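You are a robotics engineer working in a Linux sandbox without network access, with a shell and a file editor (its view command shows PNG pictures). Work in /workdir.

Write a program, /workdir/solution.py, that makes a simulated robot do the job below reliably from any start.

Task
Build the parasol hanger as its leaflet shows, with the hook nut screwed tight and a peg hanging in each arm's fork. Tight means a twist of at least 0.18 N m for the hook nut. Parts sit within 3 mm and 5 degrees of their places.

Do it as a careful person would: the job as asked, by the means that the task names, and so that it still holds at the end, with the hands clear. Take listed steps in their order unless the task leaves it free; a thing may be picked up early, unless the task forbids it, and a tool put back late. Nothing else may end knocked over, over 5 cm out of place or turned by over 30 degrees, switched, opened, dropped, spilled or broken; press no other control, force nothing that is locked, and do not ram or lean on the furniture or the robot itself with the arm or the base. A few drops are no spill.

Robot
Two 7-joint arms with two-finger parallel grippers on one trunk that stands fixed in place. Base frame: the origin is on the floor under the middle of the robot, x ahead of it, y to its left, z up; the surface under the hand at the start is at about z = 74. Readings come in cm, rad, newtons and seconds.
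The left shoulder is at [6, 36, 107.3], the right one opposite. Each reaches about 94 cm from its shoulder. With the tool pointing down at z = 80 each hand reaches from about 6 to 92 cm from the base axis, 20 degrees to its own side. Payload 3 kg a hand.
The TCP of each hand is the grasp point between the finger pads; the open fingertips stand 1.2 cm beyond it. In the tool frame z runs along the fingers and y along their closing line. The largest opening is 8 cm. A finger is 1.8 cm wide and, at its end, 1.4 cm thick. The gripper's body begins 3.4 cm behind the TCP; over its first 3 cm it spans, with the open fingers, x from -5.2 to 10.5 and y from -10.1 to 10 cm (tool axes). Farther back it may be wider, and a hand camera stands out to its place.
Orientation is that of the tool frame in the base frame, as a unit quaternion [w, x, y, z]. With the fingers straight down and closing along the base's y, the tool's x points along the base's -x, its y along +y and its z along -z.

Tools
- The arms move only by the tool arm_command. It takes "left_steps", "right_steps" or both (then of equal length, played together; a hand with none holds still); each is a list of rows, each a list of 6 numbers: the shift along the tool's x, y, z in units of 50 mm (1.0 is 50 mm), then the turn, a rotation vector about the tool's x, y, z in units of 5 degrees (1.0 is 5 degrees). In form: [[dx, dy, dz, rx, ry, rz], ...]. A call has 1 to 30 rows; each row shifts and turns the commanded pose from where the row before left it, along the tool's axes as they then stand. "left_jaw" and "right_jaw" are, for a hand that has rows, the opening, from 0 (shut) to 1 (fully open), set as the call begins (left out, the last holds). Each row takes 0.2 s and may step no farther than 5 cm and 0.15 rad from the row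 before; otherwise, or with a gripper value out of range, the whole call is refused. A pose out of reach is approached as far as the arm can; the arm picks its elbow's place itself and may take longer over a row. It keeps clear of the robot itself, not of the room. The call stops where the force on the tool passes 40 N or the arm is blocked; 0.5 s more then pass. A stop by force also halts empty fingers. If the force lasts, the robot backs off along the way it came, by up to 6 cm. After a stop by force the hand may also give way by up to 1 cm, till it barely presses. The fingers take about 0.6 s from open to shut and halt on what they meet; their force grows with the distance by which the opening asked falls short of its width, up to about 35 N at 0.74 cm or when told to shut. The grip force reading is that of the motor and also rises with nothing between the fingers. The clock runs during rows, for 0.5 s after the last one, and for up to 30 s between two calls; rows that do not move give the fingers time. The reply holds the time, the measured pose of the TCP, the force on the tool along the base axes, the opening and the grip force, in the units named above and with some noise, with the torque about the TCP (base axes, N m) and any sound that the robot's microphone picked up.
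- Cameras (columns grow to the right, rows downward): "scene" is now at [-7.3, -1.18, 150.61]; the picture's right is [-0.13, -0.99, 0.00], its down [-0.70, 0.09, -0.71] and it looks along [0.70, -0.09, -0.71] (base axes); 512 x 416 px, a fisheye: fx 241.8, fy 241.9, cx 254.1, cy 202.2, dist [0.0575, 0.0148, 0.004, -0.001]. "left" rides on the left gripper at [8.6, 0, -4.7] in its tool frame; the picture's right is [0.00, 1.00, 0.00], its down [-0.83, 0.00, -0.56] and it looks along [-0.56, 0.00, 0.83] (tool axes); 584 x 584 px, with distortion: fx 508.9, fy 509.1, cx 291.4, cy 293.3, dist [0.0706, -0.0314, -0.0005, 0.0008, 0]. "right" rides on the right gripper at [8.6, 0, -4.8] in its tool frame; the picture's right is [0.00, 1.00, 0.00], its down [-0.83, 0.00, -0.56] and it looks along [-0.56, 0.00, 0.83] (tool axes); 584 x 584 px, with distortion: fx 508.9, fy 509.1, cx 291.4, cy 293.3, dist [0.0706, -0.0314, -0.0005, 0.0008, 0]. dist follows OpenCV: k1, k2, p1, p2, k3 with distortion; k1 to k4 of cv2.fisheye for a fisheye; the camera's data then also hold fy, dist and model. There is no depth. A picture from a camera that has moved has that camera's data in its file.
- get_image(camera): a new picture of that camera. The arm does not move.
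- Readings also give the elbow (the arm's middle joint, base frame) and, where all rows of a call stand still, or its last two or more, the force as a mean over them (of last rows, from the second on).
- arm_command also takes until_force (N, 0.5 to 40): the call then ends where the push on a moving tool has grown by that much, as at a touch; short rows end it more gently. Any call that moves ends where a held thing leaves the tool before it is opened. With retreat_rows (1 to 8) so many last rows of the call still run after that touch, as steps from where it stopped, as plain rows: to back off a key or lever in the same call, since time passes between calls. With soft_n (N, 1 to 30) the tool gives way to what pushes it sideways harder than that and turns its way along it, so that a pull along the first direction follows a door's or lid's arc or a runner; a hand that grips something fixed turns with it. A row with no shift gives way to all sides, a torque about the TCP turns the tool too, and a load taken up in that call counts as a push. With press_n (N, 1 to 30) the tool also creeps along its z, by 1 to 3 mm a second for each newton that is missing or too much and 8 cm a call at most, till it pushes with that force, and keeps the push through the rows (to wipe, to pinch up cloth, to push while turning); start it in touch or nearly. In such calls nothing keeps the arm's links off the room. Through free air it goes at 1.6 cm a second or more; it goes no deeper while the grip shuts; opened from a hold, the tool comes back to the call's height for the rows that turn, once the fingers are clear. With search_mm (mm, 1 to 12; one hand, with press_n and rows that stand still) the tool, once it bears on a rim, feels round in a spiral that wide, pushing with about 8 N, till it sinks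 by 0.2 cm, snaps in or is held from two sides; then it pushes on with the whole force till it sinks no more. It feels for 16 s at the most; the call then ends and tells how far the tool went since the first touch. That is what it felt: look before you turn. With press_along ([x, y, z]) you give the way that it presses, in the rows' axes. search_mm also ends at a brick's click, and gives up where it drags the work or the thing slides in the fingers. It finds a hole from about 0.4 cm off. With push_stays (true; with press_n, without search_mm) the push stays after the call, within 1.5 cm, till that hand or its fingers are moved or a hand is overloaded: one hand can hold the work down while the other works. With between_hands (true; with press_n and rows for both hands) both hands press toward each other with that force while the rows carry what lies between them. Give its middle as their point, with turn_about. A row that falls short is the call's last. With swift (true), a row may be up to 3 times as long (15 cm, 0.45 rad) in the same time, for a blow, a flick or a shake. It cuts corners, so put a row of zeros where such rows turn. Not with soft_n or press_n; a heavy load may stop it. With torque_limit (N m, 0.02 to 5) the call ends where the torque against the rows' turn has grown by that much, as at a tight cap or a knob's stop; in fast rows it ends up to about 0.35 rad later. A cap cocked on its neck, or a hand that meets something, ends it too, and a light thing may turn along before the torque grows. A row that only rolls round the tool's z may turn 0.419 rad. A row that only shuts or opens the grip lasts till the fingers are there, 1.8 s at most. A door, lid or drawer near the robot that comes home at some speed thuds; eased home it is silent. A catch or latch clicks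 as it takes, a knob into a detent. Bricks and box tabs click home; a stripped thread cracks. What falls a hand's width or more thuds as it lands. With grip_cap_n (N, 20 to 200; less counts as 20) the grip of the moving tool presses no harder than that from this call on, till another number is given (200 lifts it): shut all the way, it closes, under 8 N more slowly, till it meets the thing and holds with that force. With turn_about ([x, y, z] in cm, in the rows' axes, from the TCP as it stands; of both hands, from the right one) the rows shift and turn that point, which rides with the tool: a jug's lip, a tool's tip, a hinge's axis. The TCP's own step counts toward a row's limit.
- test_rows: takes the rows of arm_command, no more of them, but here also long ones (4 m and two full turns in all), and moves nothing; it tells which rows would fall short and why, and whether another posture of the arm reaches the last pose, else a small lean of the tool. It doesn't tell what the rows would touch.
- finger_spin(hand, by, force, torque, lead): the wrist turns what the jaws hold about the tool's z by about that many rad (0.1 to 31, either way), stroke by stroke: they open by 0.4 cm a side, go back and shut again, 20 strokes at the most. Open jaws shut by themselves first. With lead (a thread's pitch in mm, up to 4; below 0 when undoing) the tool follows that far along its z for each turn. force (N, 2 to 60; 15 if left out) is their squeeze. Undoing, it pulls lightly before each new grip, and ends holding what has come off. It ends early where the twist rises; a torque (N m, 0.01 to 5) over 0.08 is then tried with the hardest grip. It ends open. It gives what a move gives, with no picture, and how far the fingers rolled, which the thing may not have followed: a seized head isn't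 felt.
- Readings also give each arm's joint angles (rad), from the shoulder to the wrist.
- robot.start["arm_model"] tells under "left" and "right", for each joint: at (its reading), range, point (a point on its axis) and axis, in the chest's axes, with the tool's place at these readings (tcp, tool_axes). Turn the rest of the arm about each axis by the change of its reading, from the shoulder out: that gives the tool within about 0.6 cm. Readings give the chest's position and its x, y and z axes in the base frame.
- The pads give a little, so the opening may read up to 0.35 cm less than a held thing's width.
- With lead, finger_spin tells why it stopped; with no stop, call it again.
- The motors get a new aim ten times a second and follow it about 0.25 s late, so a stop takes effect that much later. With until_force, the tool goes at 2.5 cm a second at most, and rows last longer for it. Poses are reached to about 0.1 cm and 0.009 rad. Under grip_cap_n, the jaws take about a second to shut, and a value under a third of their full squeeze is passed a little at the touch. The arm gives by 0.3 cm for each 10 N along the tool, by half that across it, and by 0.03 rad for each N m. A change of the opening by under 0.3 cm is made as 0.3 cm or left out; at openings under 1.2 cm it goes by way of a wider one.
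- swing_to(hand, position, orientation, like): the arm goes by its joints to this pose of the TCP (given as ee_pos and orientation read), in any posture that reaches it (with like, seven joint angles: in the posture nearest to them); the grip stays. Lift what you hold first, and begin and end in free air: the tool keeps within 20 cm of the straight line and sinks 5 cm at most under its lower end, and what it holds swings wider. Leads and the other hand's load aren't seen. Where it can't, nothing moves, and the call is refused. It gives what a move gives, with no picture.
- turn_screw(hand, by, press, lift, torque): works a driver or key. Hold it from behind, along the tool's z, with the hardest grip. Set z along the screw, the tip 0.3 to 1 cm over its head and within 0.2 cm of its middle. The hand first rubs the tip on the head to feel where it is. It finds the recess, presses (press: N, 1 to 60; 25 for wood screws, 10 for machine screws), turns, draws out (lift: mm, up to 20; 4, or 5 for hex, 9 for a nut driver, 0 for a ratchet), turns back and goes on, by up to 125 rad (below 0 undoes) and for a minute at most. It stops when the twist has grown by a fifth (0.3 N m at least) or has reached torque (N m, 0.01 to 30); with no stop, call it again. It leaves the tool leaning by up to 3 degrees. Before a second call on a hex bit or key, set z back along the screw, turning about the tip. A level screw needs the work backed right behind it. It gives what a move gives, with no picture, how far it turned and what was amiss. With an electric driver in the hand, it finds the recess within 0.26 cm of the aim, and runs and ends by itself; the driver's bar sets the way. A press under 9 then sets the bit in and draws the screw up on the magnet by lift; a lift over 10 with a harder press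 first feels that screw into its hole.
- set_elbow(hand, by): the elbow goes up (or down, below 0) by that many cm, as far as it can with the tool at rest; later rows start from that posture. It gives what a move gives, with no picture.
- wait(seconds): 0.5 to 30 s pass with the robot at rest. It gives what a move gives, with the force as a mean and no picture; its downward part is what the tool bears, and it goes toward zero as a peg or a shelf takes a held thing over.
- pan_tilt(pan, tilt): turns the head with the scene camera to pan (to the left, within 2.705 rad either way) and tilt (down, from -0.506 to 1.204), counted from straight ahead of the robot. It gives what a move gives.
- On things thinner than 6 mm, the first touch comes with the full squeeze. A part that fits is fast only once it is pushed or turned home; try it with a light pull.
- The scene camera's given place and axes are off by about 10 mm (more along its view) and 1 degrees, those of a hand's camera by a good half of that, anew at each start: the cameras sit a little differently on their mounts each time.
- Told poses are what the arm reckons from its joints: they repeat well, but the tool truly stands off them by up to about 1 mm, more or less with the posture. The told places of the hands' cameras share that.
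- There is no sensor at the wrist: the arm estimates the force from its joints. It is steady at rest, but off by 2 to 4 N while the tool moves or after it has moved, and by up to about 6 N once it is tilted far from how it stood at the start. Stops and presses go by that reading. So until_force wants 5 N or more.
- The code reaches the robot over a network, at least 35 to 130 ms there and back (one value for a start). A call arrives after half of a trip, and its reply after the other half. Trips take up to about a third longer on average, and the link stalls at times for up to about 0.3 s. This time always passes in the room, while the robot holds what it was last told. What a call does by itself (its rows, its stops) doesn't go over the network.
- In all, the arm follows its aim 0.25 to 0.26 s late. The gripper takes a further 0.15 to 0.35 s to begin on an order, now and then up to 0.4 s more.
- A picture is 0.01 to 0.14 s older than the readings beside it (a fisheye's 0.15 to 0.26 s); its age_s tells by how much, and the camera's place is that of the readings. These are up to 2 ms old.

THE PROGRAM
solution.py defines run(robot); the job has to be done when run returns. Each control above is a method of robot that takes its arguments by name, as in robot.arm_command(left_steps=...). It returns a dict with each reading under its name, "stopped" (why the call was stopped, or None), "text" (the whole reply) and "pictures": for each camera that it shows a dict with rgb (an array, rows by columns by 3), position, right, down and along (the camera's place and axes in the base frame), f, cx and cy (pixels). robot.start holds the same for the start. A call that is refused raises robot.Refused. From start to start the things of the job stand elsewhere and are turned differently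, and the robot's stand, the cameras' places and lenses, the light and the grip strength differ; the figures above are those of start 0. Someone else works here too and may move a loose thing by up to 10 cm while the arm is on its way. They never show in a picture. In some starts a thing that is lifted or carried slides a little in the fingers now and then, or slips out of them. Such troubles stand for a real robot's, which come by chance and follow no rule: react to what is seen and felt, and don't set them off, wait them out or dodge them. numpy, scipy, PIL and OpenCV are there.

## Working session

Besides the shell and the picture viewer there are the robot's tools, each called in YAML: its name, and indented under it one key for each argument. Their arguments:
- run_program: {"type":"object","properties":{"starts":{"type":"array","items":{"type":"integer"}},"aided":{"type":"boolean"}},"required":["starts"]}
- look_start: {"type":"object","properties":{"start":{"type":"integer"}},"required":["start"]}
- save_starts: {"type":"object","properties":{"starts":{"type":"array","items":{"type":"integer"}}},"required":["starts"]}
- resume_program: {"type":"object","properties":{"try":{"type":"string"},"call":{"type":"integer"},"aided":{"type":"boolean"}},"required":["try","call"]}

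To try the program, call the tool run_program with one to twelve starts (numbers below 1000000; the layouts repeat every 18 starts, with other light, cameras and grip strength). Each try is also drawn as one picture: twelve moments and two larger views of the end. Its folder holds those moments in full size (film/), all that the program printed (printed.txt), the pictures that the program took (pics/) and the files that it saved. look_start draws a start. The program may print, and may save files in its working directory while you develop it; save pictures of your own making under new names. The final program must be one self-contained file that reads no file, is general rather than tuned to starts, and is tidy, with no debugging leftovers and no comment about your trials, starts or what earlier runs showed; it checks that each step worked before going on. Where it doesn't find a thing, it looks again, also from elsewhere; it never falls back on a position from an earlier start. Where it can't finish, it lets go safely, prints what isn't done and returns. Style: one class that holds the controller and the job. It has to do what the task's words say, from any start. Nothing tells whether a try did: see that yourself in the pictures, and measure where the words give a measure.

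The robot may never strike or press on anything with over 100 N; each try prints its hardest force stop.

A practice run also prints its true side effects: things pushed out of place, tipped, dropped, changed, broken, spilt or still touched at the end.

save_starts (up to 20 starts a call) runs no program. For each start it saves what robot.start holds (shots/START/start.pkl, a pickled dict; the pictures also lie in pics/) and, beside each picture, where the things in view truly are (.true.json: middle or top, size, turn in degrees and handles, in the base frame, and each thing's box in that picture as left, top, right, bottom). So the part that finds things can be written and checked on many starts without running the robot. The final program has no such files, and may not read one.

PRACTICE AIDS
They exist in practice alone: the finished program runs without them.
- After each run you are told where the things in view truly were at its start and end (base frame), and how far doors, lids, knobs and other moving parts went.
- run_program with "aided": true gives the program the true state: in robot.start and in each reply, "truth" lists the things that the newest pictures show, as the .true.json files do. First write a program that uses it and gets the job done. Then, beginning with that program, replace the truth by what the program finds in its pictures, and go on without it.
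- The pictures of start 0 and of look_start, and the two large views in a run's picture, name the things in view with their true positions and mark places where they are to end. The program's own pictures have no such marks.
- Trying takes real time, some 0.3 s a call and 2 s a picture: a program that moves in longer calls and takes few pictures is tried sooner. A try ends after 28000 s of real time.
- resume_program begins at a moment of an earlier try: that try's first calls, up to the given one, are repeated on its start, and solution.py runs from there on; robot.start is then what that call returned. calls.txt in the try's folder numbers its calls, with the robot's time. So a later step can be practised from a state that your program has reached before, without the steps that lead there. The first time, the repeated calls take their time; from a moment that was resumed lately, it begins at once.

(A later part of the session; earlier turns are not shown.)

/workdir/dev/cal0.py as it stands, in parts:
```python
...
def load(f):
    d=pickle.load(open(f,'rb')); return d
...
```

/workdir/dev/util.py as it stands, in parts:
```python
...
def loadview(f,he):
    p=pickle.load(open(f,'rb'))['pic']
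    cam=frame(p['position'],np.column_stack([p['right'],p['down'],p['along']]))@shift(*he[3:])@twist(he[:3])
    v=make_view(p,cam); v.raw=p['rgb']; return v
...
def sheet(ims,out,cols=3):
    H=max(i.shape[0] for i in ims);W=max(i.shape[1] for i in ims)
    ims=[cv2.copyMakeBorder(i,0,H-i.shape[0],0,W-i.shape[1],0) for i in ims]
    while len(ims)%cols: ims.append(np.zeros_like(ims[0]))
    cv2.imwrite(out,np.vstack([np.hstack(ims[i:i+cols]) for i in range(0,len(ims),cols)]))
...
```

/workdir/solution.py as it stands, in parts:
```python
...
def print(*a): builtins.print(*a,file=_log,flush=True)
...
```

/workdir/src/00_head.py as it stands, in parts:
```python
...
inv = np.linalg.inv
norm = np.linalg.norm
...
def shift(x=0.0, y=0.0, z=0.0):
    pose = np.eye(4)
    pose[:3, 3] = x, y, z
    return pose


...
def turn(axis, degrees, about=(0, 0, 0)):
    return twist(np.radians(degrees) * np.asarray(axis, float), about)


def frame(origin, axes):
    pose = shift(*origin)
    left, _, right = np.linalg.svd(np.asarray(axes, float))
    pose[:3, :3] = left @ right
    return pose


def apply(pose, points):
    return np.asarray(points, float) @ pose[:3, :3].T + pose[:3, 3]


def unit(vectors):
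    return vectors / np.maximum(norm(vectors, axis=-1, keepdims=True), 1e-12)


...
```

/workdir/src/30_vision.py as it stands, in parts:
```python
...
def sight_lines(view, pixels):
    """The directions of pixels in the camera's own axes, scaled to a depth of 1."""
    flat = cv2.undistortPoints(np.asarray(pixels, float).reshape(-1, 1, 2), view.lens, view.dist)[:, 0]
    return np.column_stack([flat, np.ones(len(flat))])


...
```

View /workdir/v/a.png

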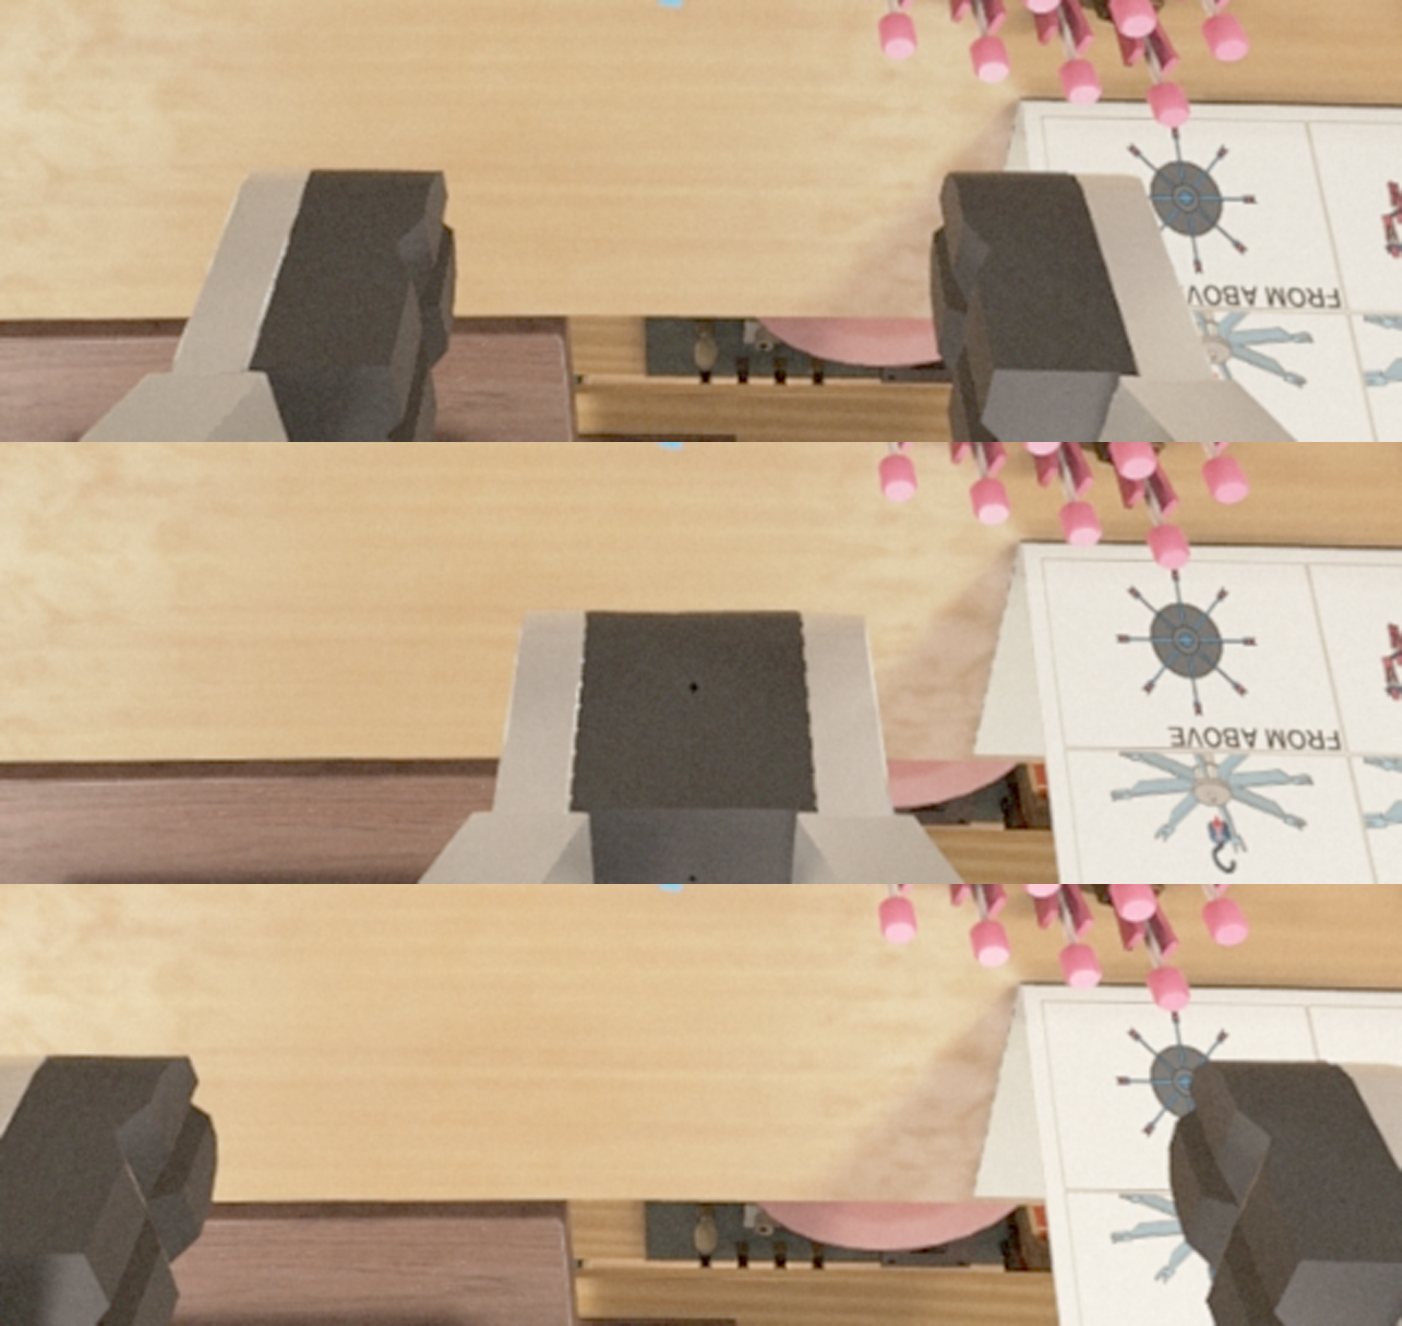

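```bash
cd /workdir; cat > dev/t.py <<'E'
exec(open('dev/util.py').read())
# corners read from the enlarged picture (right hand): (x,y) enlarged, block index
pts={4:dict(tipL=(309,171),tipR=(1078,175),baseL=(250,370),baseR=(1138,375),outL=(245,173),outR=(1140,177)),
     0:dict(tipL=(585,611-442),tipR=(800,612-442),baseL=(570,809-442),baseR=(817,810-442),outL=(525,612-442),outR=(864,615-442)),
     8:dict(tipL=(46,1056-884),tipR=(1342,1066-884))}
he=np.load('runs/004_start14/he_right.npy'); print(he)
for j,w in ((0,4),(1,0),(2,8)):
    f=f'runs/004_start14/fin_right{j}.pkl'; v=loadview(f,he); p,R=pickle.load(open(f,'rb'))['pose']; cam=inv(frame(p,R))@v.camera
    P={k:sight_lines(v,[((x+.5)/2.4-.5,(y+.5)/2.4-.5+400)])[0] for k,(x,y) in pts[w].items()}
    pts[w]=P
for k in ('tip','base','out'):
    s4=pts[4][k+'R']-pts[4][k+'L']; s0=pts[0][k+'R']-pts[0][k+'L']
    d=4/(s4[0]-s0[0]); print(k,'depth',d,'half',s0[0]*d/2, apply(cam,d*pts[4][k+'R']),apply(cam,d*pts[4][k+'L']))
s8=pts[8]['tipR']-pts[8]['tipL']; s0=pts[0]['tipR']-pts[0]['tipL']; print(8/(s8[0]-s0[0]))
E
python dev/t.py; grep -n "fin_\|jaw" runs/004_start14/solution.py | tail; grep -n " w " runs/004_start14/printed.txt | head -30
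```

```text
[-0.002  0.003 -0.007  0.013 -0.107 -0.374]
tip depth 8.955426915459045 half 0.7819151125949999 [1.239 2.886 0.682] [ 1.216 -2.678  0.695]
base depth 7.805025645718976 half 0.7769327376299485 [ 1.202  2.89  -0.735] [ 1.179 -2.664 -0.721]
out depth 8.956926302472931 half 1.232148673130458 [1.234 3.328 0.678] [ 1.204 -3.136  0.691]
9.266951197432006
24:    def move(s,h,p,R,step=3.,turn=.12,jaw=None,**kw):
29:            if jaw is not None: a[h+'_jaw']=jaw
77:            b.last=robot.arm_command(**{h+'_steps':[[0]*6]*3,h+'_jaw':w}); print(b.last[h+'_gripper_width'],b.last['t']); b.pic(h,f'fin_{h}{j}')
53:right move [50.37  1.3  80.32] err [-0.05  0.07  0.1 ] [-0.04 -0.08  0.25] F [0.5, 1.8, -1.8] w 8.0 t 71.0
54:right move [48.23  1.3  81.03] err [ 0.05 -0.02 -0.08] [ 0.22  0.18 -0.24] F [-1.0, 1.2, -1.0] w 8.0 t 72.7
55:right move [47.74  2.   81.17] err [ 0.01 -0.02 -0.03] [-0.16 -0.21  0.01] F [0.8, -0.1, -1.2] w 8.0 t 74.2
56:right move [46.73  3.03 81.17] err [-0.03 -0.03  0.01] [-0.18 -0.16  0.16] F [-1.1, -0.7, 0.5] w 8.0 t 76.3
57:right move [44.26  1.3  82.65] err [ 0.02  0.03 -0.07] [0.  0.2 0. ] F [-1.1, -0.7, 1.3] w 8.0 t 79.9
58:right move [48.17 -0.87 80.56] err [0.03 0.05 0.03] [-0.06 -0.1   0.09] F [-0.5, 1.5, -0.8] w 8.0 t 82.6
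59:right move [ 50 -10 100] err [-0.08 -0.04  0.02] [-0.23 -0.11 -0.23] F [0.6, 0.1, -0.7] w 8.0 t 85.0
60:right move [74.59 -4.35 82.63] err [-0.05  0.11 -0.06] [0.24 0.17 0.05] F [0.2, 0.5, -0.6] w 8.0 t 87.9
61:right move [75.61 -2.89 83.14] err [-0.63 -0.69 -0.24] [  3.87  -5.99 -11.44] F [-0.1, 2.1, 0.7] w 8.0 t 89.6
62:right move [ 60 -10 100] err [0.16 0.06 0.03] [0.34 0.34 0.  ] F [-0.7, 0.1, -1.2] w 8.0 t 93.0
63:right move [68.64  6.8  97.26] err [-0.15 -0.13 -0.01] [-0.18 -0.2  -0.07] F [-1.6, -0.9, 1.0] w 8.0 t 95.8
64:right move [69.41  5.99 97.26] err [-0.01  0.12 -0.06] [-0.35 -0.12  0.01] F [0.7, -0.1, 1.6] w 8.0 t 98.2
65:right move [63.24  0.54 98.62] err [ 0.05 -0.11  0.06] [ 0.33 -0.06 -0.02] F [-1.8, -1.0, 0.4] w 8.0 t 99.7
66:right move [72.09  9.39 95.44] err [-1.69 -1.61  0.6 ] [ 6.06 -5.84 -0.05] F [0.2, 1.1, 0.0] w 8.0 t 101.7
67:right move [ 55 -20 105] err [ 0.04 -0.06 -0.01] [-0.23  0.    0.11] F [-1.0, 0.2, 0.0] w 8.0 t 105.0
68:right move [ 63.62 -31.59  87.26] err [0.01 0.06 0.06] [0.2  0.11 0.23] F [0.0, 0.5, 0.8] w 8.0 t 107.2
69:right move [ 64.89 -34.08  87.26] err [-0.02 -0.04 -0.04] [ 0.11 -0.02 -0.15] F [-0.3, 0.4, -0.9] w 8.0 t 110.7
70:right move [ 60.07 -34.18  87.47] err [-0.02  0.02  0.  ] [-0.21  0.22 -0.2 ] F [-1.1, -1.8, 0.8] w 8.0 t 113.0
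```

```bash
cd /workdir; grep -n -E "^[0-9.-]+ [0-9.]+$" runs/004_start14/printed.txt; sed -n 60,90p runs/004_start14/solution.py; cat runs/004_start14/calls.txt | head -12
```

```text
35:4.0 30.0
36:0.0 31.7
37:8.0 33.8
48:4.0 62.4
49:0.0 64.1
50:8.0 66.0
            print('refused',e); return False
        p1,R1=s.pose(h)
        print(h,'swing',np.round(p,2),'err',np.round(p1-p,2),np.round(np.degrees(Rot.from_matrix(R1@R.T).as_rotvec()),2),s.last[h+'_joint angles'],'dt',round(s.last['t']-t0,1),s.last['stopped'])
        return True
def run(robot):
    import time
    b=B(robot); t0=time.time()
    b.swing('right',[40,-42,112],DOWN); print(b.last['text'])
    b.swing('left',[40,42,112],DOWN)
    r=robot.test_rows(left_steps=[[0,0,0,0,0,30],[-12,0,0,0,0,0]]); print(r.keys(),r['text'])
    r=robot.test_rows(left_steps=[[0,0,0,0,0,-30],[1,0,0,0,0,0]]); print(r['text'])
    for h,sg in (('left',1),('right',-1)):
        for i,(d,yaw,el,roll) in enumerate([(45,-10,45,0),(45,-40,45,0),(45,15,45,0),(42,-15,62,0),(45,-15,35,0),(45,-20,50,60),(45,-20,50,-60),(45,-20,55,110),(45,-20,55,-110)]):
            p,R=b.lookpose([88,0,82],d,D(yaw*sg),D(el),D(roll))
            if b.swing(h,p,R): b.pic(h,f'cal_{h}{i}')
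        b.swing(h,[40,42*sg,112],DOWN)
        for j,w in enumerate((.5,0,1)):
            b.last=robot.arm_command(**{h+'_steps':[[0]*6]*3,h+'_jaw':w}); print(b.last[h+'_gripper_width'],b.last['t']); b.pic(h,f'fin_{h}{j}')
    print('real',time.time()-t0,b.last['t'])
    hub=[46,1.3,76]
    b.swing('right',[46,-5,100],DOWN)
    for i,(d,yaw,el) in enumerate([(13,0,89),(12,0,60),(12,22,56),(12,67,56),(14,0,35),(12,-45,70)]):
        b.look('right',hub,d,D(yaw),D(el)); b.pic('right',f'hub{i}')
    b.move('right',[50,-10,100],DOWN)
    b.look('right',[73.9,-4.6,75],15,D(20),D(60)); b.pic('right','disc0')
    b.look('right',[73.9,-4.6,75],16,D(45),D(75)); b.pic('right','disc1')
    b.move('right',[60,-10,100],DOWN)
    for i,(d,yaw,el) in enumerate([(16,27,45),(16,60,45),(22,45,25),(14,45,70)]):
        b.look('right',[70.4,7.7,89],d,D(yaw),D(el)); b.pic('right',f'post{i}')
    b.move('right',[55,-20,105],DOWN)
    for i,(d,yaw,el) in enumerate([(16,-18,45),(16,72,45),(18,20,30)]):
1 1.3 s swing_to
2 3.6 s swing_to
3 3.6 s test_rows
4 3.7 s test_rows
5 6.8 s swing_to
6 6.9 s get_image
7 9.4 s swing_to
8 9.5 s get_image
9 12.2 s swing_to
10 12.3 s get_image
11 14.5 s swing_to
12 14.6 s get_image
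```

```bash
cd /workdir; cat > src/40_limbs.py <<'E'
# ---------------------------------------------------------------- the robot's arms

def make_limb(model, chest):
    """An arm's joints in the base frame, from the robot's description of them."""
    axes = unit(np.array(model["axis"]) @ chest[:3, :3].T)
    low, high = np.transpose(model["range"])
    return Record(at=np.array(model["at"]), low=low, high=high, axes=axes, points=apply(chest, model["point"]),
                  skews=np.cross(np.eye(3), axes[:, None]),
                  tool=chest @ frame(model["tcp"], np.transpose(model["tool_axes"])))


def forward(limb, joints):
    """Tool poses, joint places and joint axes for rows of joint angles."""
    angle = (np.atleast_2d(joints) - limb.at)[..., None, None]
    turns = np.eye(3) + np.sin(angle) * limb.skews + (1 - np.cos(angle)) * (limb.skews @ limb.skews)
    steps = np.tile(np.eye(4), turns.shape[:2] + (1, 1))
    steps[..., :3, :3] = turns
    steps[..., :3, 3] = limb.points - np.einsum("nkij,kj->nki", turns, limb.points)
    for k in range(1, 7):
        steps[:, k] = steps[:, k - 1] @ steps[:, k]
    points = np.einsum("nkij,kj->nki", steps[..., :3, :3], limb.points) + steps[..., :3, 3]
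    return steps[:, 6] @ limb.tool, points, np.einsum("nkij,kj->nki", steps[..., :3, :3], limb.axes)


def strain(limb, joints):
    """How awkward postures are, and the slope of that: joints near their stops, an elbow swung out."""
    room_low, room_high = joints - limb.low, limb.high - joints
    near_low, near_high = np.maximum(0.5 - room_low, 0), np.maximum(0.5 - room_high, 0)
    swung = joints * (0, 0, 0.5, 0, 0.15, 0, 0)
    return np.sum(8 * (near_low ** 2 + near_high ** 2) + swung * joints, axis=-1), 16 * (near_high - near_low) + 2 * swung


def solve_joints(limb, tools, seeds, rounds=40):
    """Joint angles that reach the tool poses from the seeds, and whether they do."""
    joints = np.array(seeds, float)
    for left in range(rounds, -1, -1):
        now, points, axes = forward(limb, joints)
        error = np.hstack([(tools[:, :3, 3] - now[:, :3, 3]) / 40,
                           Rotation.from_matrix(tools[:, :3, :3] @ now[:, :3, :3].mT).as_rotvec()])
        if not left:
            return joints, norm(error, axis=1) < 0.002
        jacobian = np.concatenate([np.cross(axes, now[:, None, :3, 3] - points) / 40, axes], axis=2).mT
        ease = np.clip(-0.25 * strain(limb, joints)[1], -0.15, 0.15) * (left > 4)
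        wanted = error[..., None] - jacobian @ ease[..., None]
        step = ease + (jacobian.mT @ np.linalg.solve(jacobian @ jacobian.mT + 0.002 * np.eye(6), wanted))[..., 0]
        step /= np.maximum(np.abs(step).max(axis=1, keepdims=True) / 0.5, 1)
        joints = np.clip(joints + step, limb.low + 0.08, limb.high - 0.08)


def postures(limb, tools):
    """The least awkward elbow-up posture for each tool pose and its strain, infinite out of reach."""
    tools = np.asarray(tools)
    seeds = np.tile((0.0, 0.4, 0.0, 1.6, 0.0, 1.1, 0.0), (3, len(tools), 1))
    wrists = tools[:, :3, 3] - 20 * tools[:, :3, 2] - limb.points[0]
    seeds[..., 0] = np.arctan2(wrists[:, 1], wrists[:, 0]) * limb.axes[0, 2]
    seeds[..., 6] = limb.low[6] + np.array([[0.15], [0.5], [0.85]]) * (limb.high - limb.low)[6]
    joints, reached = solve_joints(limb, np.tile(tools, (3, 1, 1)), seeds.reshape(-1, 7))
    cost = np.where(reached, strain(limb, joints)[0], np.inf).reshape(3, -1)
    return joints.reshape(3, -1, 7)[cost.argmin(axis=0), np.arange(len(tools))], cost.min(axis=0)


E
python -c "import numpy; print(numpy.__version__)"
cat > dev/t.py <<'E'
exec(open('dev/util.py').read()); exec(open('src/40_limbs.py').read())
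s=pickle.load(open('shots/0/start.pkl','rb'))
chest=frame(s['chest position'],np.transpose(s['chest axes']))
for h in ('left','right'):
    L=make_limb(s['arm_model'][h],chest)
    print(forward(L,s[h+'_joint angles'])[0][0,:3,3],s[h+'_ee_pos'])
    DOWN=turn(Y,180)
    for p in [(60,-4,92),(80,20,76),(85,0,76),(35,-20,76)]:
        T=np.array([shift(*p)@turn(Z,a)@DOWN for a in range(0,360,15)])
        t=time.time(); q,c=postures(L,T); print(h,p,time.time()-t); print(c.round(1))
    print(q[::2].round(2))
T=np.array([shift(60,0,80)@turn(Z,a)@DOWN for a in range(1000)]); t=time.time(); postures(L,T); print(time.time()-t)
E
python dev/t.py
```

```text
2.3.5
[ 50.278  15.448 102.644] [50.27, 15.38, 102.64]
left (60, -4, 92) 0.08375763893127441
[0.  0.  0.  0.  0.  0.7 inf inf 0.8 0.1 0.  0.  0.  0.  0.  0.  0.  0.  0.  0.  0.  0.  0.  0. ]
left (80, 20, 76) 0.08218979835510254
[0.  0.  0.  0.  0.  0.  0.1 1.1 inf inf 0.3 0.  0.  0.  0.  0.  0.  0.  0.  0.  0.  0.  0.  0. ]
left (85, 0, 76) 0.05976128578186035
[inf inf inf inf inf inf inf inf inf inf inf inf inf inf inf inf inf inf inf inf inf inf inf inf]
left (35, -20, 76) 0.03746938705444336
[0.  0.  0.  0.1 0.8 inf 0.4 0.  0.  0.  0.  0.  0.  0.  0.  0.  0.  0.  0.  0.  0.  0.  0.  0. ]
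[[ 1.09  0.73  0.    1.86 -0.    0.55  1.09]
 [ 1.13  0.73 -0.04  1.86  0.05  0.55  1.58]
 [ 1.4   0.77 -0.31  1.85  0.4   0.59  1.89]
 [ 0.78  0.77  0.31  1.85 -0.4   0.58 -3.36]
 [ 1.09  0.73  0.    1.86 -0.    0.55 -3.09]
 [ 1.09  0.73 -0.    1.86  0.    0.55 -2.57]
 [ 1.1   0.73 -0.    1.86  0.    0.55 -2.05]
 [ 1.09  0.73  0.    1.86 -0.    0.55 -1.52]
 [ 1.09  0.73  0.    1.86 -0.    0.55 -1.  ]
 [ 1.09  0.73 -0.    1.86  0.    0.55 -0.48]
 [ 1.1   0.73 -0.    1.86  0.    0.55  0.04]
 [ 1.09  0.73  0.    1.86 -0.    0.55  0.57]]
[ 41.004 -32.213 108.767] [40.98, -32.19, 108.69]
right (60, -4, 92) 0.03597211837768555
[0.  0.  0.  0.  0.  0.  0.  0.  0.  0.  0.  0.  0.  0.  0.  0.3 inf inf inf 0.3 0.  0.  0.  0. ]
right (80, 20, 76) 0.03916144371032715
[inf inf inf inf inf inf inf inf inf inf inf inf inf inf inf inf inf inf inf inf inf inf inf inf]
right (85, 0, 76) 0.06284379959106445
[inf inf inf inf inf inf inf inf inf inf inf inf inf inf inf inf inf inf inf inf inf inf inf inf]
right (35, -20, 76) 0.054454803466796875
[0.9 0.9 0.9 0.9 0.9 0.9 0.9 0.9 0.9 0.9 0.9 0.9 0.9 0.9 0.9 0.9 0.8 0.7 0.8 0.9 0.9 0.9 0.9 0.9]
[[ 0.51  0.29  0.    2.87  0.04 -0.02  0.47]
 [ 0.53  0.29  0.01  2.87  0.12 -0.02 -0.1 ]
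 [ 0.52  0.29  0.01  2.87  0.09 -0.02 -0.61]
 [ 0.49  0.29 -0.01  2.87 -0.09 -0.02 -1.  ]
 [ 0.48  0.29 -0.01  2.87 -0.12 -0.02 -1.5 ]
 [ 0.49  0.29 -0.    2.87 -0.05 -0.02 -2.08]
 [ 0.5   0.29 -0.    2.87 -0.04 -0.02 -2.61]
 [ 0.49  0.29 -0.01  2.87 -0.08 -0.02 -3.1 ]
 [ 0.3   0.3   0.03  2.83 -0.7   0.01 -3.16]
 [ 0.68  0.3  -0.01  2.84  0.65  0.01  1.59]
 [ 0.52  0.29  0.01  2.87  0.08 -0.02  1.49]
 [ 0.51  0.29  0.    2.87  0.04 -0.02  1.  ]]
0.7404046058654785
```

```bash
cd /workdir; python - <<'E'
s=open('src/40_limbs.py').read()
s=s.replace('''    low, high = np.transpose(model["range"])
''','''    low, high = np.transpose(model["range"])
    low[3] = max(low[3], STRAIGHT_ELBOW)
''')
s=s.replace('''# ---------------------------------------------------------------- the robot's arms
''','''# ---------------------------------------------------------------- the robot's arms

STRAIGHT_ELBOW = 0.5    # rad: the elbow's reading when the arm is stretched out

''')
old=s[s.index('        now, points, axes = forward(limb, joints)\n        error'):s.index('def postures')]
new='''        now, points, axes = forward(limb, joints)
        error = np.hstack([(tools[:, :3, 3] - now[:, :3, 3]) / 40,
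                           Rotation.from_matrix(tools[:, :3, :3] @ now[:, :3, :3].swapaxes(1, 2)).as_rotvec()])
        if not left:
            return joints, norm(error, axis=1) < 0.002
        effects = np.concatenate([np.cross(axes, now[:, None, :3, 3] - points) / 40, axes], axis=2)
        jacobian = effects.swapaxes(1, 2)
        effects = effects * np.clip(np.minimum(joints - limb.low, limb.high - joints) / 0.4, 0, 1)[..., None] ** 2
        ease = np.clip(-0.12 * strain(limb, joints)[1], -0.1, 0.1) * (left > 6)
        wanted = error[..., None] - jacobian @ ease[..., None]
        step = ease + (effects @ np.linalg.solve(jacobian @ effects + 0.0005 * np.eye(6), wanted))[..., 0]
        step /= np.maximum(np.abs(step).max(axis=1, keepdims=True) / 0.5, 1)
        joints = np.clip(joints + step, limb.low + 0.08, limb.high - 0.08)


'''
s=s.replace(old,new)
open('src/40_limbs.py','w').write(s)
E
python dev/t.py
```

```text
[ 50.278  15.448 102.644] [50.27, 15.38, 102.64]
left (60, -4, 92) 0.02847743034362793
[0.  0.  0.  0.  0.  0.4 1.  1.  0.4 0.  0.  0.  0.  0.  0.  0.  0.  0.  0.  0.  0.  0.  0.  0. ]
left (80, 20, 76) 0.023702383041381836
[0.  0.  0.  0.  0.  0.  0.1 0.6 1.7 0.9 0.2 0.  0.  0.  0.  0.  0.  0.  0.  0.  0.  0.  0.  0. ]
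left (85, 0, 76) 0.022545814514160156
[inf inf inf inf inf inf inf inf inf inf inf inf inf inf inf inf inf inf inf inf inf inf inf inf]
left (35, -20, 76) 0.021427631378173828
[0.  0.  0.  0.1 0.4 0.7 0.3 0.  0.  0.  0.  0.  0.  0.  0.  0.  0.  0.  0.  0.  0.  0.  0.  0. ]
[[ 1.09  0.73  0.    1.86 -0.    0.55  1.1 ]
 [ 1.14  0.73 -0.04  1.86  0.05  0.55  1.58]
 [ 1.6   0.84 -0.52  1.83  0.65  0.66  1.74]
 [ 0.66  0.81  0.44  1.84 -0.56  0.62 -3.27]
 [ 1.09  0.73  0.01  1.86 -0.01  0.55 -3.09]
 [ 1.1   0.73 -0.01  1.86  0.01  0.55 -2.58]
 [ 1.11  0.73 -0.02  1.86  0.02  0.55 -2.06]
 [ 1.07  0.73  0.02  1.86 -0.02  0.55 -1.51]
 [ 1.09  0.73  0.01  1.86 -0.01  0.55 -1.  ]
 [ 1.1   0.73 -0.01  1.86  0.01  0.55 -0.48]
 [ 1.11  0.73 -0.02  1.86  0.03  0.55  0.03]
 [ 1.08  0.73  0.02  1.86 -0.02  0.55  0.58]]
[ 41.004 -32.213 108.767] [40.98, -32.19, 108.69]
right (60, -4, 92) 0.022541284561157227
[0.  0.  0.  0.  0.  0.  0.  0.  0.  0.  0.  0.  0.  0.  0.  0.2 0.7 1.3 0.7 0.2 0.  0.  0.  0. ]
right (80, 20, 76) 0.0233309268951416
[inf inf inf inf inf inf inf inf inf inf inf inf inf inf inf inf inf inf inf inf inf inf inf inf]
right (85, 0, 76) 0.03654813766479492
[inf inf inf inf inf inf inf inf inf inf inf inf inf inf inf inf inf inf inf inf inf inf inf inf]
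right (35, -20, 76) 0.028484106063842773
[0.8 0.8 0.8 0.8 0.8 0.8 0.8 0.8 0.8 0.8 0.8 0.8 0.9 0.8 0.8 0.8 0.7 0.7 0.7 0.8 0.8 0.8 0.9 0.8]
[[ 0.61  0.29  0.01  2.85  0.46 -0.01  0.16]
 [ 0.69  0.3  -0.02  2.83  0.67  0.01 -0.53]
 [ 0.66  0.3  -0.    2.84  0.61  0.   -1.  ]
 [ 0.35  0.3   0.    2.84 -0.6   0.   -0.62]
 [ 0.31  0.3   0.02  2.83 -0.68  0.01 -1.08]
 [ 0.39  0.29 -0.01  2.85 -0.49 -0.01 -1.75]
 [ 0.42  0.29 -0.02  2.86 -0.4  -0.01 -2.34]
 [ 0.36  0.3  -0.    2.84 -0.57 -0.   -2.73]
 [ 0.21  0.31  0.09  2.81 -0.86  0.04 -3.04]
 [ 0.79  0.31 -0.08  2.81  0.84  0.03  1.44]
 [ 0.65  0.3  -0.    2.84  0.58  0.    1.12]
 [ 0.59  0.29  0.02  2.86  0.39 -0.01  0.74]]
0.7768206596374512
```

```bash
cd /workdir; cat src/00_head.py src/10_solids.py src/30_vision.py src/40_limbs.py > solution.py; cat >> solution.py <<'E'
import pickle,time
def run(robot):
    s=robot.start; t0=time.time()
    log=open('log.txt','w')
    chest=frame(s['chest position'],np.transpose(s['chest axes']))
    L={h:make_limb(s['arm_model'][h],chest) for h in ('left','right')}
    def tool(r,h):
        q=r[h+'_orientation']; return frame(r[h+'_ee_pos'],Rotation.from_quat([*q[1:],q[0]]).as_matrix())
    def cam(p): return frame(p['position'],np.column_stack([p['right'],p['down'],p['along']]))
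    M={h:inv(tool(s,h))@cam(s['pictures'][h]) for h in L}
    out=[]
    def swing(h,T):
        q,c=postures(L[h],[T]); w=Rotation.from_matrix(T[:3,:3]).as_quat()
        try: r=robot.swing_to(hand=h,position=list(T[:3,3]),orientation=[w[3],*w[:3]],like=list(q[0]))
        except robot.Refused as e: print('refused',h,T[:3,3],c,e,file=log); return None
        print(h,T[:3,3].round(1),c.round(2),q[0].round(2),np.round(r[h+'_joint angles']-q[0],2),r['t'],r['stopped'],file=log)
        return r
    def pic(h,name):
        r=robot.wait(seconds=.5); g=robot.get_image(camera=h)
        out.append(dict(name=name,hand=h,pic=g['pictures'][h],truth=g.get('truth'),tool=tool(r,h),width=r[h+'_gripper_width']))
    DOWN=turn(Y,180)
    for h,sg in (('left',1),('right',-1)): swing(h,shift(28,50*sg,116)@DOWN)
    for h,sg in (('left',1),('right',-1)):
        for i,(x,y,yaw) in enumerate([(44,42,0),(78,42,180),(78,14,180),(61,14,-90),(44,14,0)]):
            C=shift(x,y*sg-3,126)@turn(Z,yaw*sg+90)@turn(X,180)@turn(Z,180)
            C=frame((x,y*sg-3,126),(turn(Z,yaw*sg)[:3,:3]@np.column_stack([Y,X,-Z])))
            if swing(h,C@inv(M[h])): pic(h,f's{i}')
        robot.arm_command(**{h+'_steps':[[0]*6]*4,h+'_jaw':.5}); pic(h,'fin')
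        robot.arm_command(**{h+'_steps':[[0]*6]*2,h+'_jaw':1})
        for i,(yaw,el,d) in enumerate([(0,56,42),(70,65,40),(-80,65,44)]):
            C=shift(63,-4,75)@turn(Z,(yaw-30)*sg)@turn(Y,el-90)@frame((0,0,d),np.column_stack([Y,X,-Z]))
            if swing(h,C@inv(M[h])): pic(h,f'o{i}')
        swing(h,shift(28,50*sg,116)@DOWN)
    g=robot.get_image(camera='scene')
    pickle.dump(dict(views=out,start=s,scene=g),open('survey.pkl','wb'))
    print('real',time.time()-t0,file=log); log.close()
E
```

```text
(no output)
```

run_program:
  starts: [0,1]
  aided: true

```text
start 0: the program ran to its end; ended at 91 s after 61 calls; force stops 0; side effects: none; picture: runs/008_start0/film.png
truly, at the start (base frame, cm): parasol post middle [81.0, 14.7, 83.1], turned 162.0 degrees; parasol hub middle [91.7, 27.9, 75.2], turned 66.0 degrees; locking disc middle [71.0, 12.8, 74.4], turned -88.0 degrees; parasol arm middle [45.0, -9.4, 75.1], turned 142.0 degrees; hanging peg middle [77.4, -18.1, 78.6], turned -119.0 degrees; parasol arm middle [56.5, 20.6, 75.9], turned 89.0 degrees; hanging peg middle [75.3, -21.7, 78.6], turned -119.0 degrees; parasol arm middle [70.1, 14.5, 76.2], turned -73.0 degrees; hanging peg middle [73.3, -25.4, 78.6], turned -119.0 degrees; parasol arm middle [45.7, 6.3, 75.1], turned -73.0 degrees; hanging peg middle [71.3, -29.1, 78.6], turned -119.0 degrees; parasol arm middle [33.6, -19.1, 75.1], turned -98.0 degrees; hanging peg middle [81.2, -20.2, 78.6], turned -119.0 degrees; parasol arm middle [69.3, -51.9, 75.1], turned -62.0 degrees; hanging peg middle [79.2, -23.9, 78.6], turned -119.0 degrees; parasol arm middle [41.7, -27.9, 75.1], turned 56.0 degrees
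truly, at the end (base frame, cm): parasol post middle [81.0, 14.7, 83.1], turned 162.0 degrees; parasol hub middle [91.7, 27.9, 75.2], turned 66.0 degrees; locking disc middle [71.0, 12.8, 74.4], turned -88.0 degrees; parasol arm middle [45.0, -9.4, 75.1], turned 142.0 degrees; hanging peg middle [77.4, -18.1, 78.6], turned -119.0 degrees; parasol arm middle [56.5, 20.6, 75.9], turned 89.0 degrees; hanging peg middle [75.3, -21.7, 78.6], turned -119.0 degrees; parasol arm middle [70.1, 14.5, 76.2], turned -73.0 degrees; hanging peg middle [73.3, -25.4, 78.6], turned -119.0 degrees; parasol arm middle [45.7, 6.3, 75.1], turned -73.0 degrees; hanging peg middle [71.3, -29.1, 78.6], turned -119.0 degrees; parasol arm middle [33.6, -19.1, 75.1], turned -98.0 degrees; hanging peg middle [81.2, -20.2, 78.6], turned -119.0 degrees; parasol arm middle [69.3, -51.9, 75.1], turned -62.0 degrees; hanging peg middle [79.2, -23.9, 78.6], turned -119.0 degrees; parasol arm middle [41.7, -27.9, 75.1], turned 56.0 degrees

start 1: the program ran to its end; ended at 88 s after 61 calls; force stops 0; side effects: none; picture: runs/008_start1/film.png
truly, at the start (base frame, cm): parasol post middle [73.3, 24.8, 83.1], turned 79.0 degrees; parasol hub middle [81.8, 16.9, 75.2], turned -166.0 degrees; locking disc middle [79.6, 7.3, 74.4], turned -29.0 degrees; parasol arm middle [64.3, 34.8, 75.3], turned -5.0 degrees; hanging peg middle [70.0, -13.4, 78.6], turned -75.0 degrees; parasol arm middle [39.0, 28.3, 75.4], turned 166.0 degrees; hanging peg middle [71.0, -17.5, 78.6], turned -75.0 degrees; parasol arm middle [63.8, 48.2, 75.1], turned 56.0 degrees; hanging peg middle [72.1, -21.6, 78.6], turned -75.0 degrees; parasol arm middle [45.5, 13.6, 75.1], turned 23.0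 degrees; hanging peg middle [73.1, -25.6, 78.6], turned -75.0 degrees; parasol arm middle [54.7, -16.8, 75.9], turned -102.0 degrees; hanging peg middle [74.2, -12.3, 78.6], turned -75.0 degrees; parasol arm middle [44.0, 5.9, 75.1], turned -175.0 degrees; hanging peg middle [75.3, -16.4, 78.6], turned -75.0 degrees; parasol arm middle [61.8, -8.3, 75.9], turned 94.0 degrees
truly, at the end (base frame, cm): parasol post middle [73.3, 24.8, 83.1], turned 79.0 degrees; parasol hub middle [81.8, 16.9, 75.2], turned -166.0 degrees; locking disc middle [79.6, 7.3, 74.4], turned -29.0 degrees; parasol arm middle [64.3, 34.8, 75.3], turned -5.0 degrees; hanging peg middle [70.0, -13.4, 78.6], turned -75.0 degrees; parasol arm middle [39.0, 28.3, 75.4], turned 166.0 degrees; hanging peg middle [71.0, -17.5, 78.6], turned -75.0 degrees; parasol arm middle [63.8, 48.2, 75.1], turned 56.0 degrees; hanging peg middle [72.1, -21.6, 78.6], turned -75.0 degrees; parasol arm middle [45.5, 13.6, 75.1], turned 23.0 degrees; hanging peg middle [73.1, -25.6, 78.6], turned -75.0 degrees; parasol arm middle [54.7, -16.8, 75.9], turned -102.0 degrees; hanging peg middle [74.2, -12.3, 78.6], turned -75.0 degrees; parasol arm middle [44.0, 5.9, 75.1], turned -175.0 degrees; hanging peg middle [75.3, -16.4, 78.6], turned -75.0 degrees; parasol arm middle [61.8, -8.3, 75.9], turned 94.0 degrees
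```

```bash
cd /workdir; ls runs; cat runs/*8_start0/log.txt
```

```text
002_start0
003_start0
004_start14
005_start14
006_start14
007_start14
008_start0
008_start1
left [ 28.  50. 116.] [0.08] [-0.57 -0.98  0.    2.64  0.    1.49 -0.57] [-0. -0.  0.  0.  0.  0. -0.] 2.3 None
right [ 28. -50. 116.] [0.08] [-0.57 -0.98  0.    2.64  0.    1.49 -0.57] [-0. -0.  0.  0.  0. -0. -0.] 4.1 None
left [ 48.5  39.1 117.2] [0.] [-0.04 -0.02 -0.01  1.8  -0.03  1.96 -0.06] [-0.03  0.    0.03 -0.   -0.    0.   -0.  ] 6.5 None
left [ 73.5  38.9 117.2] [0.04] [-0.13  0.07  0.09  1.94  0.04  0.54 -3.21] [ 0.03 -0.   -0.03  0.    0.01 -0.   -0.  ] 12.9 None
left [ 73.5  10.9 117.2] [0.02] [ 0.42  0.22 -0.04  1.72 -0.33  0.67 -2.55] [-0.04  0.    0.05 -0.   -0.01  0.01 -0.  ] 16.7 None
left [ 61.1   6.5 117.2] [0.03] [ 0.7   0.46 -0.05  1.18 -0.46  1.85 -0.97] [-0.   -0.    0.01  0.   -0.01  0.    0.  ] 21.7 None
left [ 48.5  11.1 117.2] [0.01] [ 0.43  0.15 -0.01  1.6   0.25  1.94  0.44] [ 0.09  0.01 -0.1  -0.    0.01  0.01 -0.01] 25.8 None
left [ 50.2   3.5 105. ] [0.] [ 0.65  0.02 -0.01  2.09  0.    1.03  0.11] [-0.02 -0.    0.02  0.    0.   -0.    0.  ] 33.8 None
left [ 56.   -9.8 105.2] [0.] [0.68 0.44 0.02 1.52 0.16 1.22 1.35] [ 0.03  0.   -0.04 -0.    0.02  0.   -0.  ] 37.7 None
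left [ 66.8   6.2 108.8] [0.] [ 0.51  0.41 -0.01  1.46 -0.16  1.3  -1.38] [-0.04 -0.    0.05  0.   -0.02  0.    0.01] 43.5 None
left [ 28.  50. 116.] [0.08] [-0.57 -0.98  0.    2.64  0.    1.49 -0.57] [-0. -0.  0.  0.  0. -0.  0.] 47.9 None
right [ 48.5 -45.1 117.3] [0.] [-0.15  0.   -0.01  1.77 -0.1   1.96 -0.17] [-0.04  0.    0.04 -0.   -0.    0.    0.  ] 50.5 None
right [ 73.5 -44.9 117.3] [0.4] [-0.32  0.09  0.19  1.91  0.12  0.55 -3.36] [ 0.09 -0.   -0.09 -0.    0.02  0.01 -0.01] 57.0 None
right [ 73.5 -16.9 117.3] [0.01] [ 0.32  0.16 -0.03  1.81 -0.28  0.62 -2.67] [-0.02 -0.    0.02 -0.   -0.01  0.01  0.01] 60.2 None
right [ 61.1 -12.5 117.3] [0.04] [ 0.61  0.32 -0.04  1.4  -0.49  1.74 -1.01] [ 0.02 -0.   -0.02  0.    0.01 -0.   -0.  ] 64.6 None
right [ 48.5 -17.1 117.3] [0.01] [ 0.34  0.08 -0.01  1.68  0.19  1.95  0.34] [ 0.08  0.   -0.09 -0.    0.    0.   -0.  ] 68.6 None
right [ 50.1 -11.5 105.1] [0.] [ 0.52 -0.1  -0.01  2.24 -0.    1.   -0.02] [-0.01  0.    0.01 -0.    0.    0.   -0.01] 76.6 None
right [ 55.9   1.8 105.2] [0.] [0.59 0.28 0.02 1.75 0.16 1.17 1.24] [-0.02 -0.    0.02  0.01 -0.   -0.    0.01] 80.4 None
right [ 66.8 -14.2 108.8] [0.] [ 0.39  0.29 -0.01  1.64 -0.17  1.22 -1.47] [-0.04  0.    0.05  0.   -0.02  0.    0.01] 86.2 None
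right [ 28. -50. 116.] [0.08] [-0.57 -0.98  0.    2.64  0.    1.49 -0.57] [-0.01 -0.    0.    0.    0.01 -0.   -0.01] 90.4 None
real 106.2699294090271
```

```bash
cd /workdir; cat > dev/t.py <<'E'
exec(open('dev/util.py').read())
d=pickle.load(open('runs/008_start0/survey.pkl','rb'))
ims=[cv2.resize(v['pic']['rgb'][::-1,::-1,::-1],None,fx=.62,fy=.62,interpolation=cv2.INTER_AREA) for v in d['views'] if v['name'][0]=='s']
sheet(ims,'v/a.png',5)
T={}
for v in d['views']:
    for t in v['truth'] if isinstance(v['truth'],list) else v['truth']['things']: T[(t['name'],tuple(t['centre']))]=t
print(len(T)); print([ (k[0],k[1],t['size'],t['yaw']) for k,t in T.items() if k[0] not in ('hanging peg','parasol arm')])
E
python dev/t.py
```

```text
18
[('locking disc', (71.0, 12.8, 74.4), [5.8, 5.8, 0.9], -88.0), ('parasol post', (81.0, 14.7, 83.1), [3.2, 3.2, 18.2], 162.0), ('parasol hub', (91.7, 27.9, 75.2), [5.9, 5.9, 2.4], 66.0)]
```

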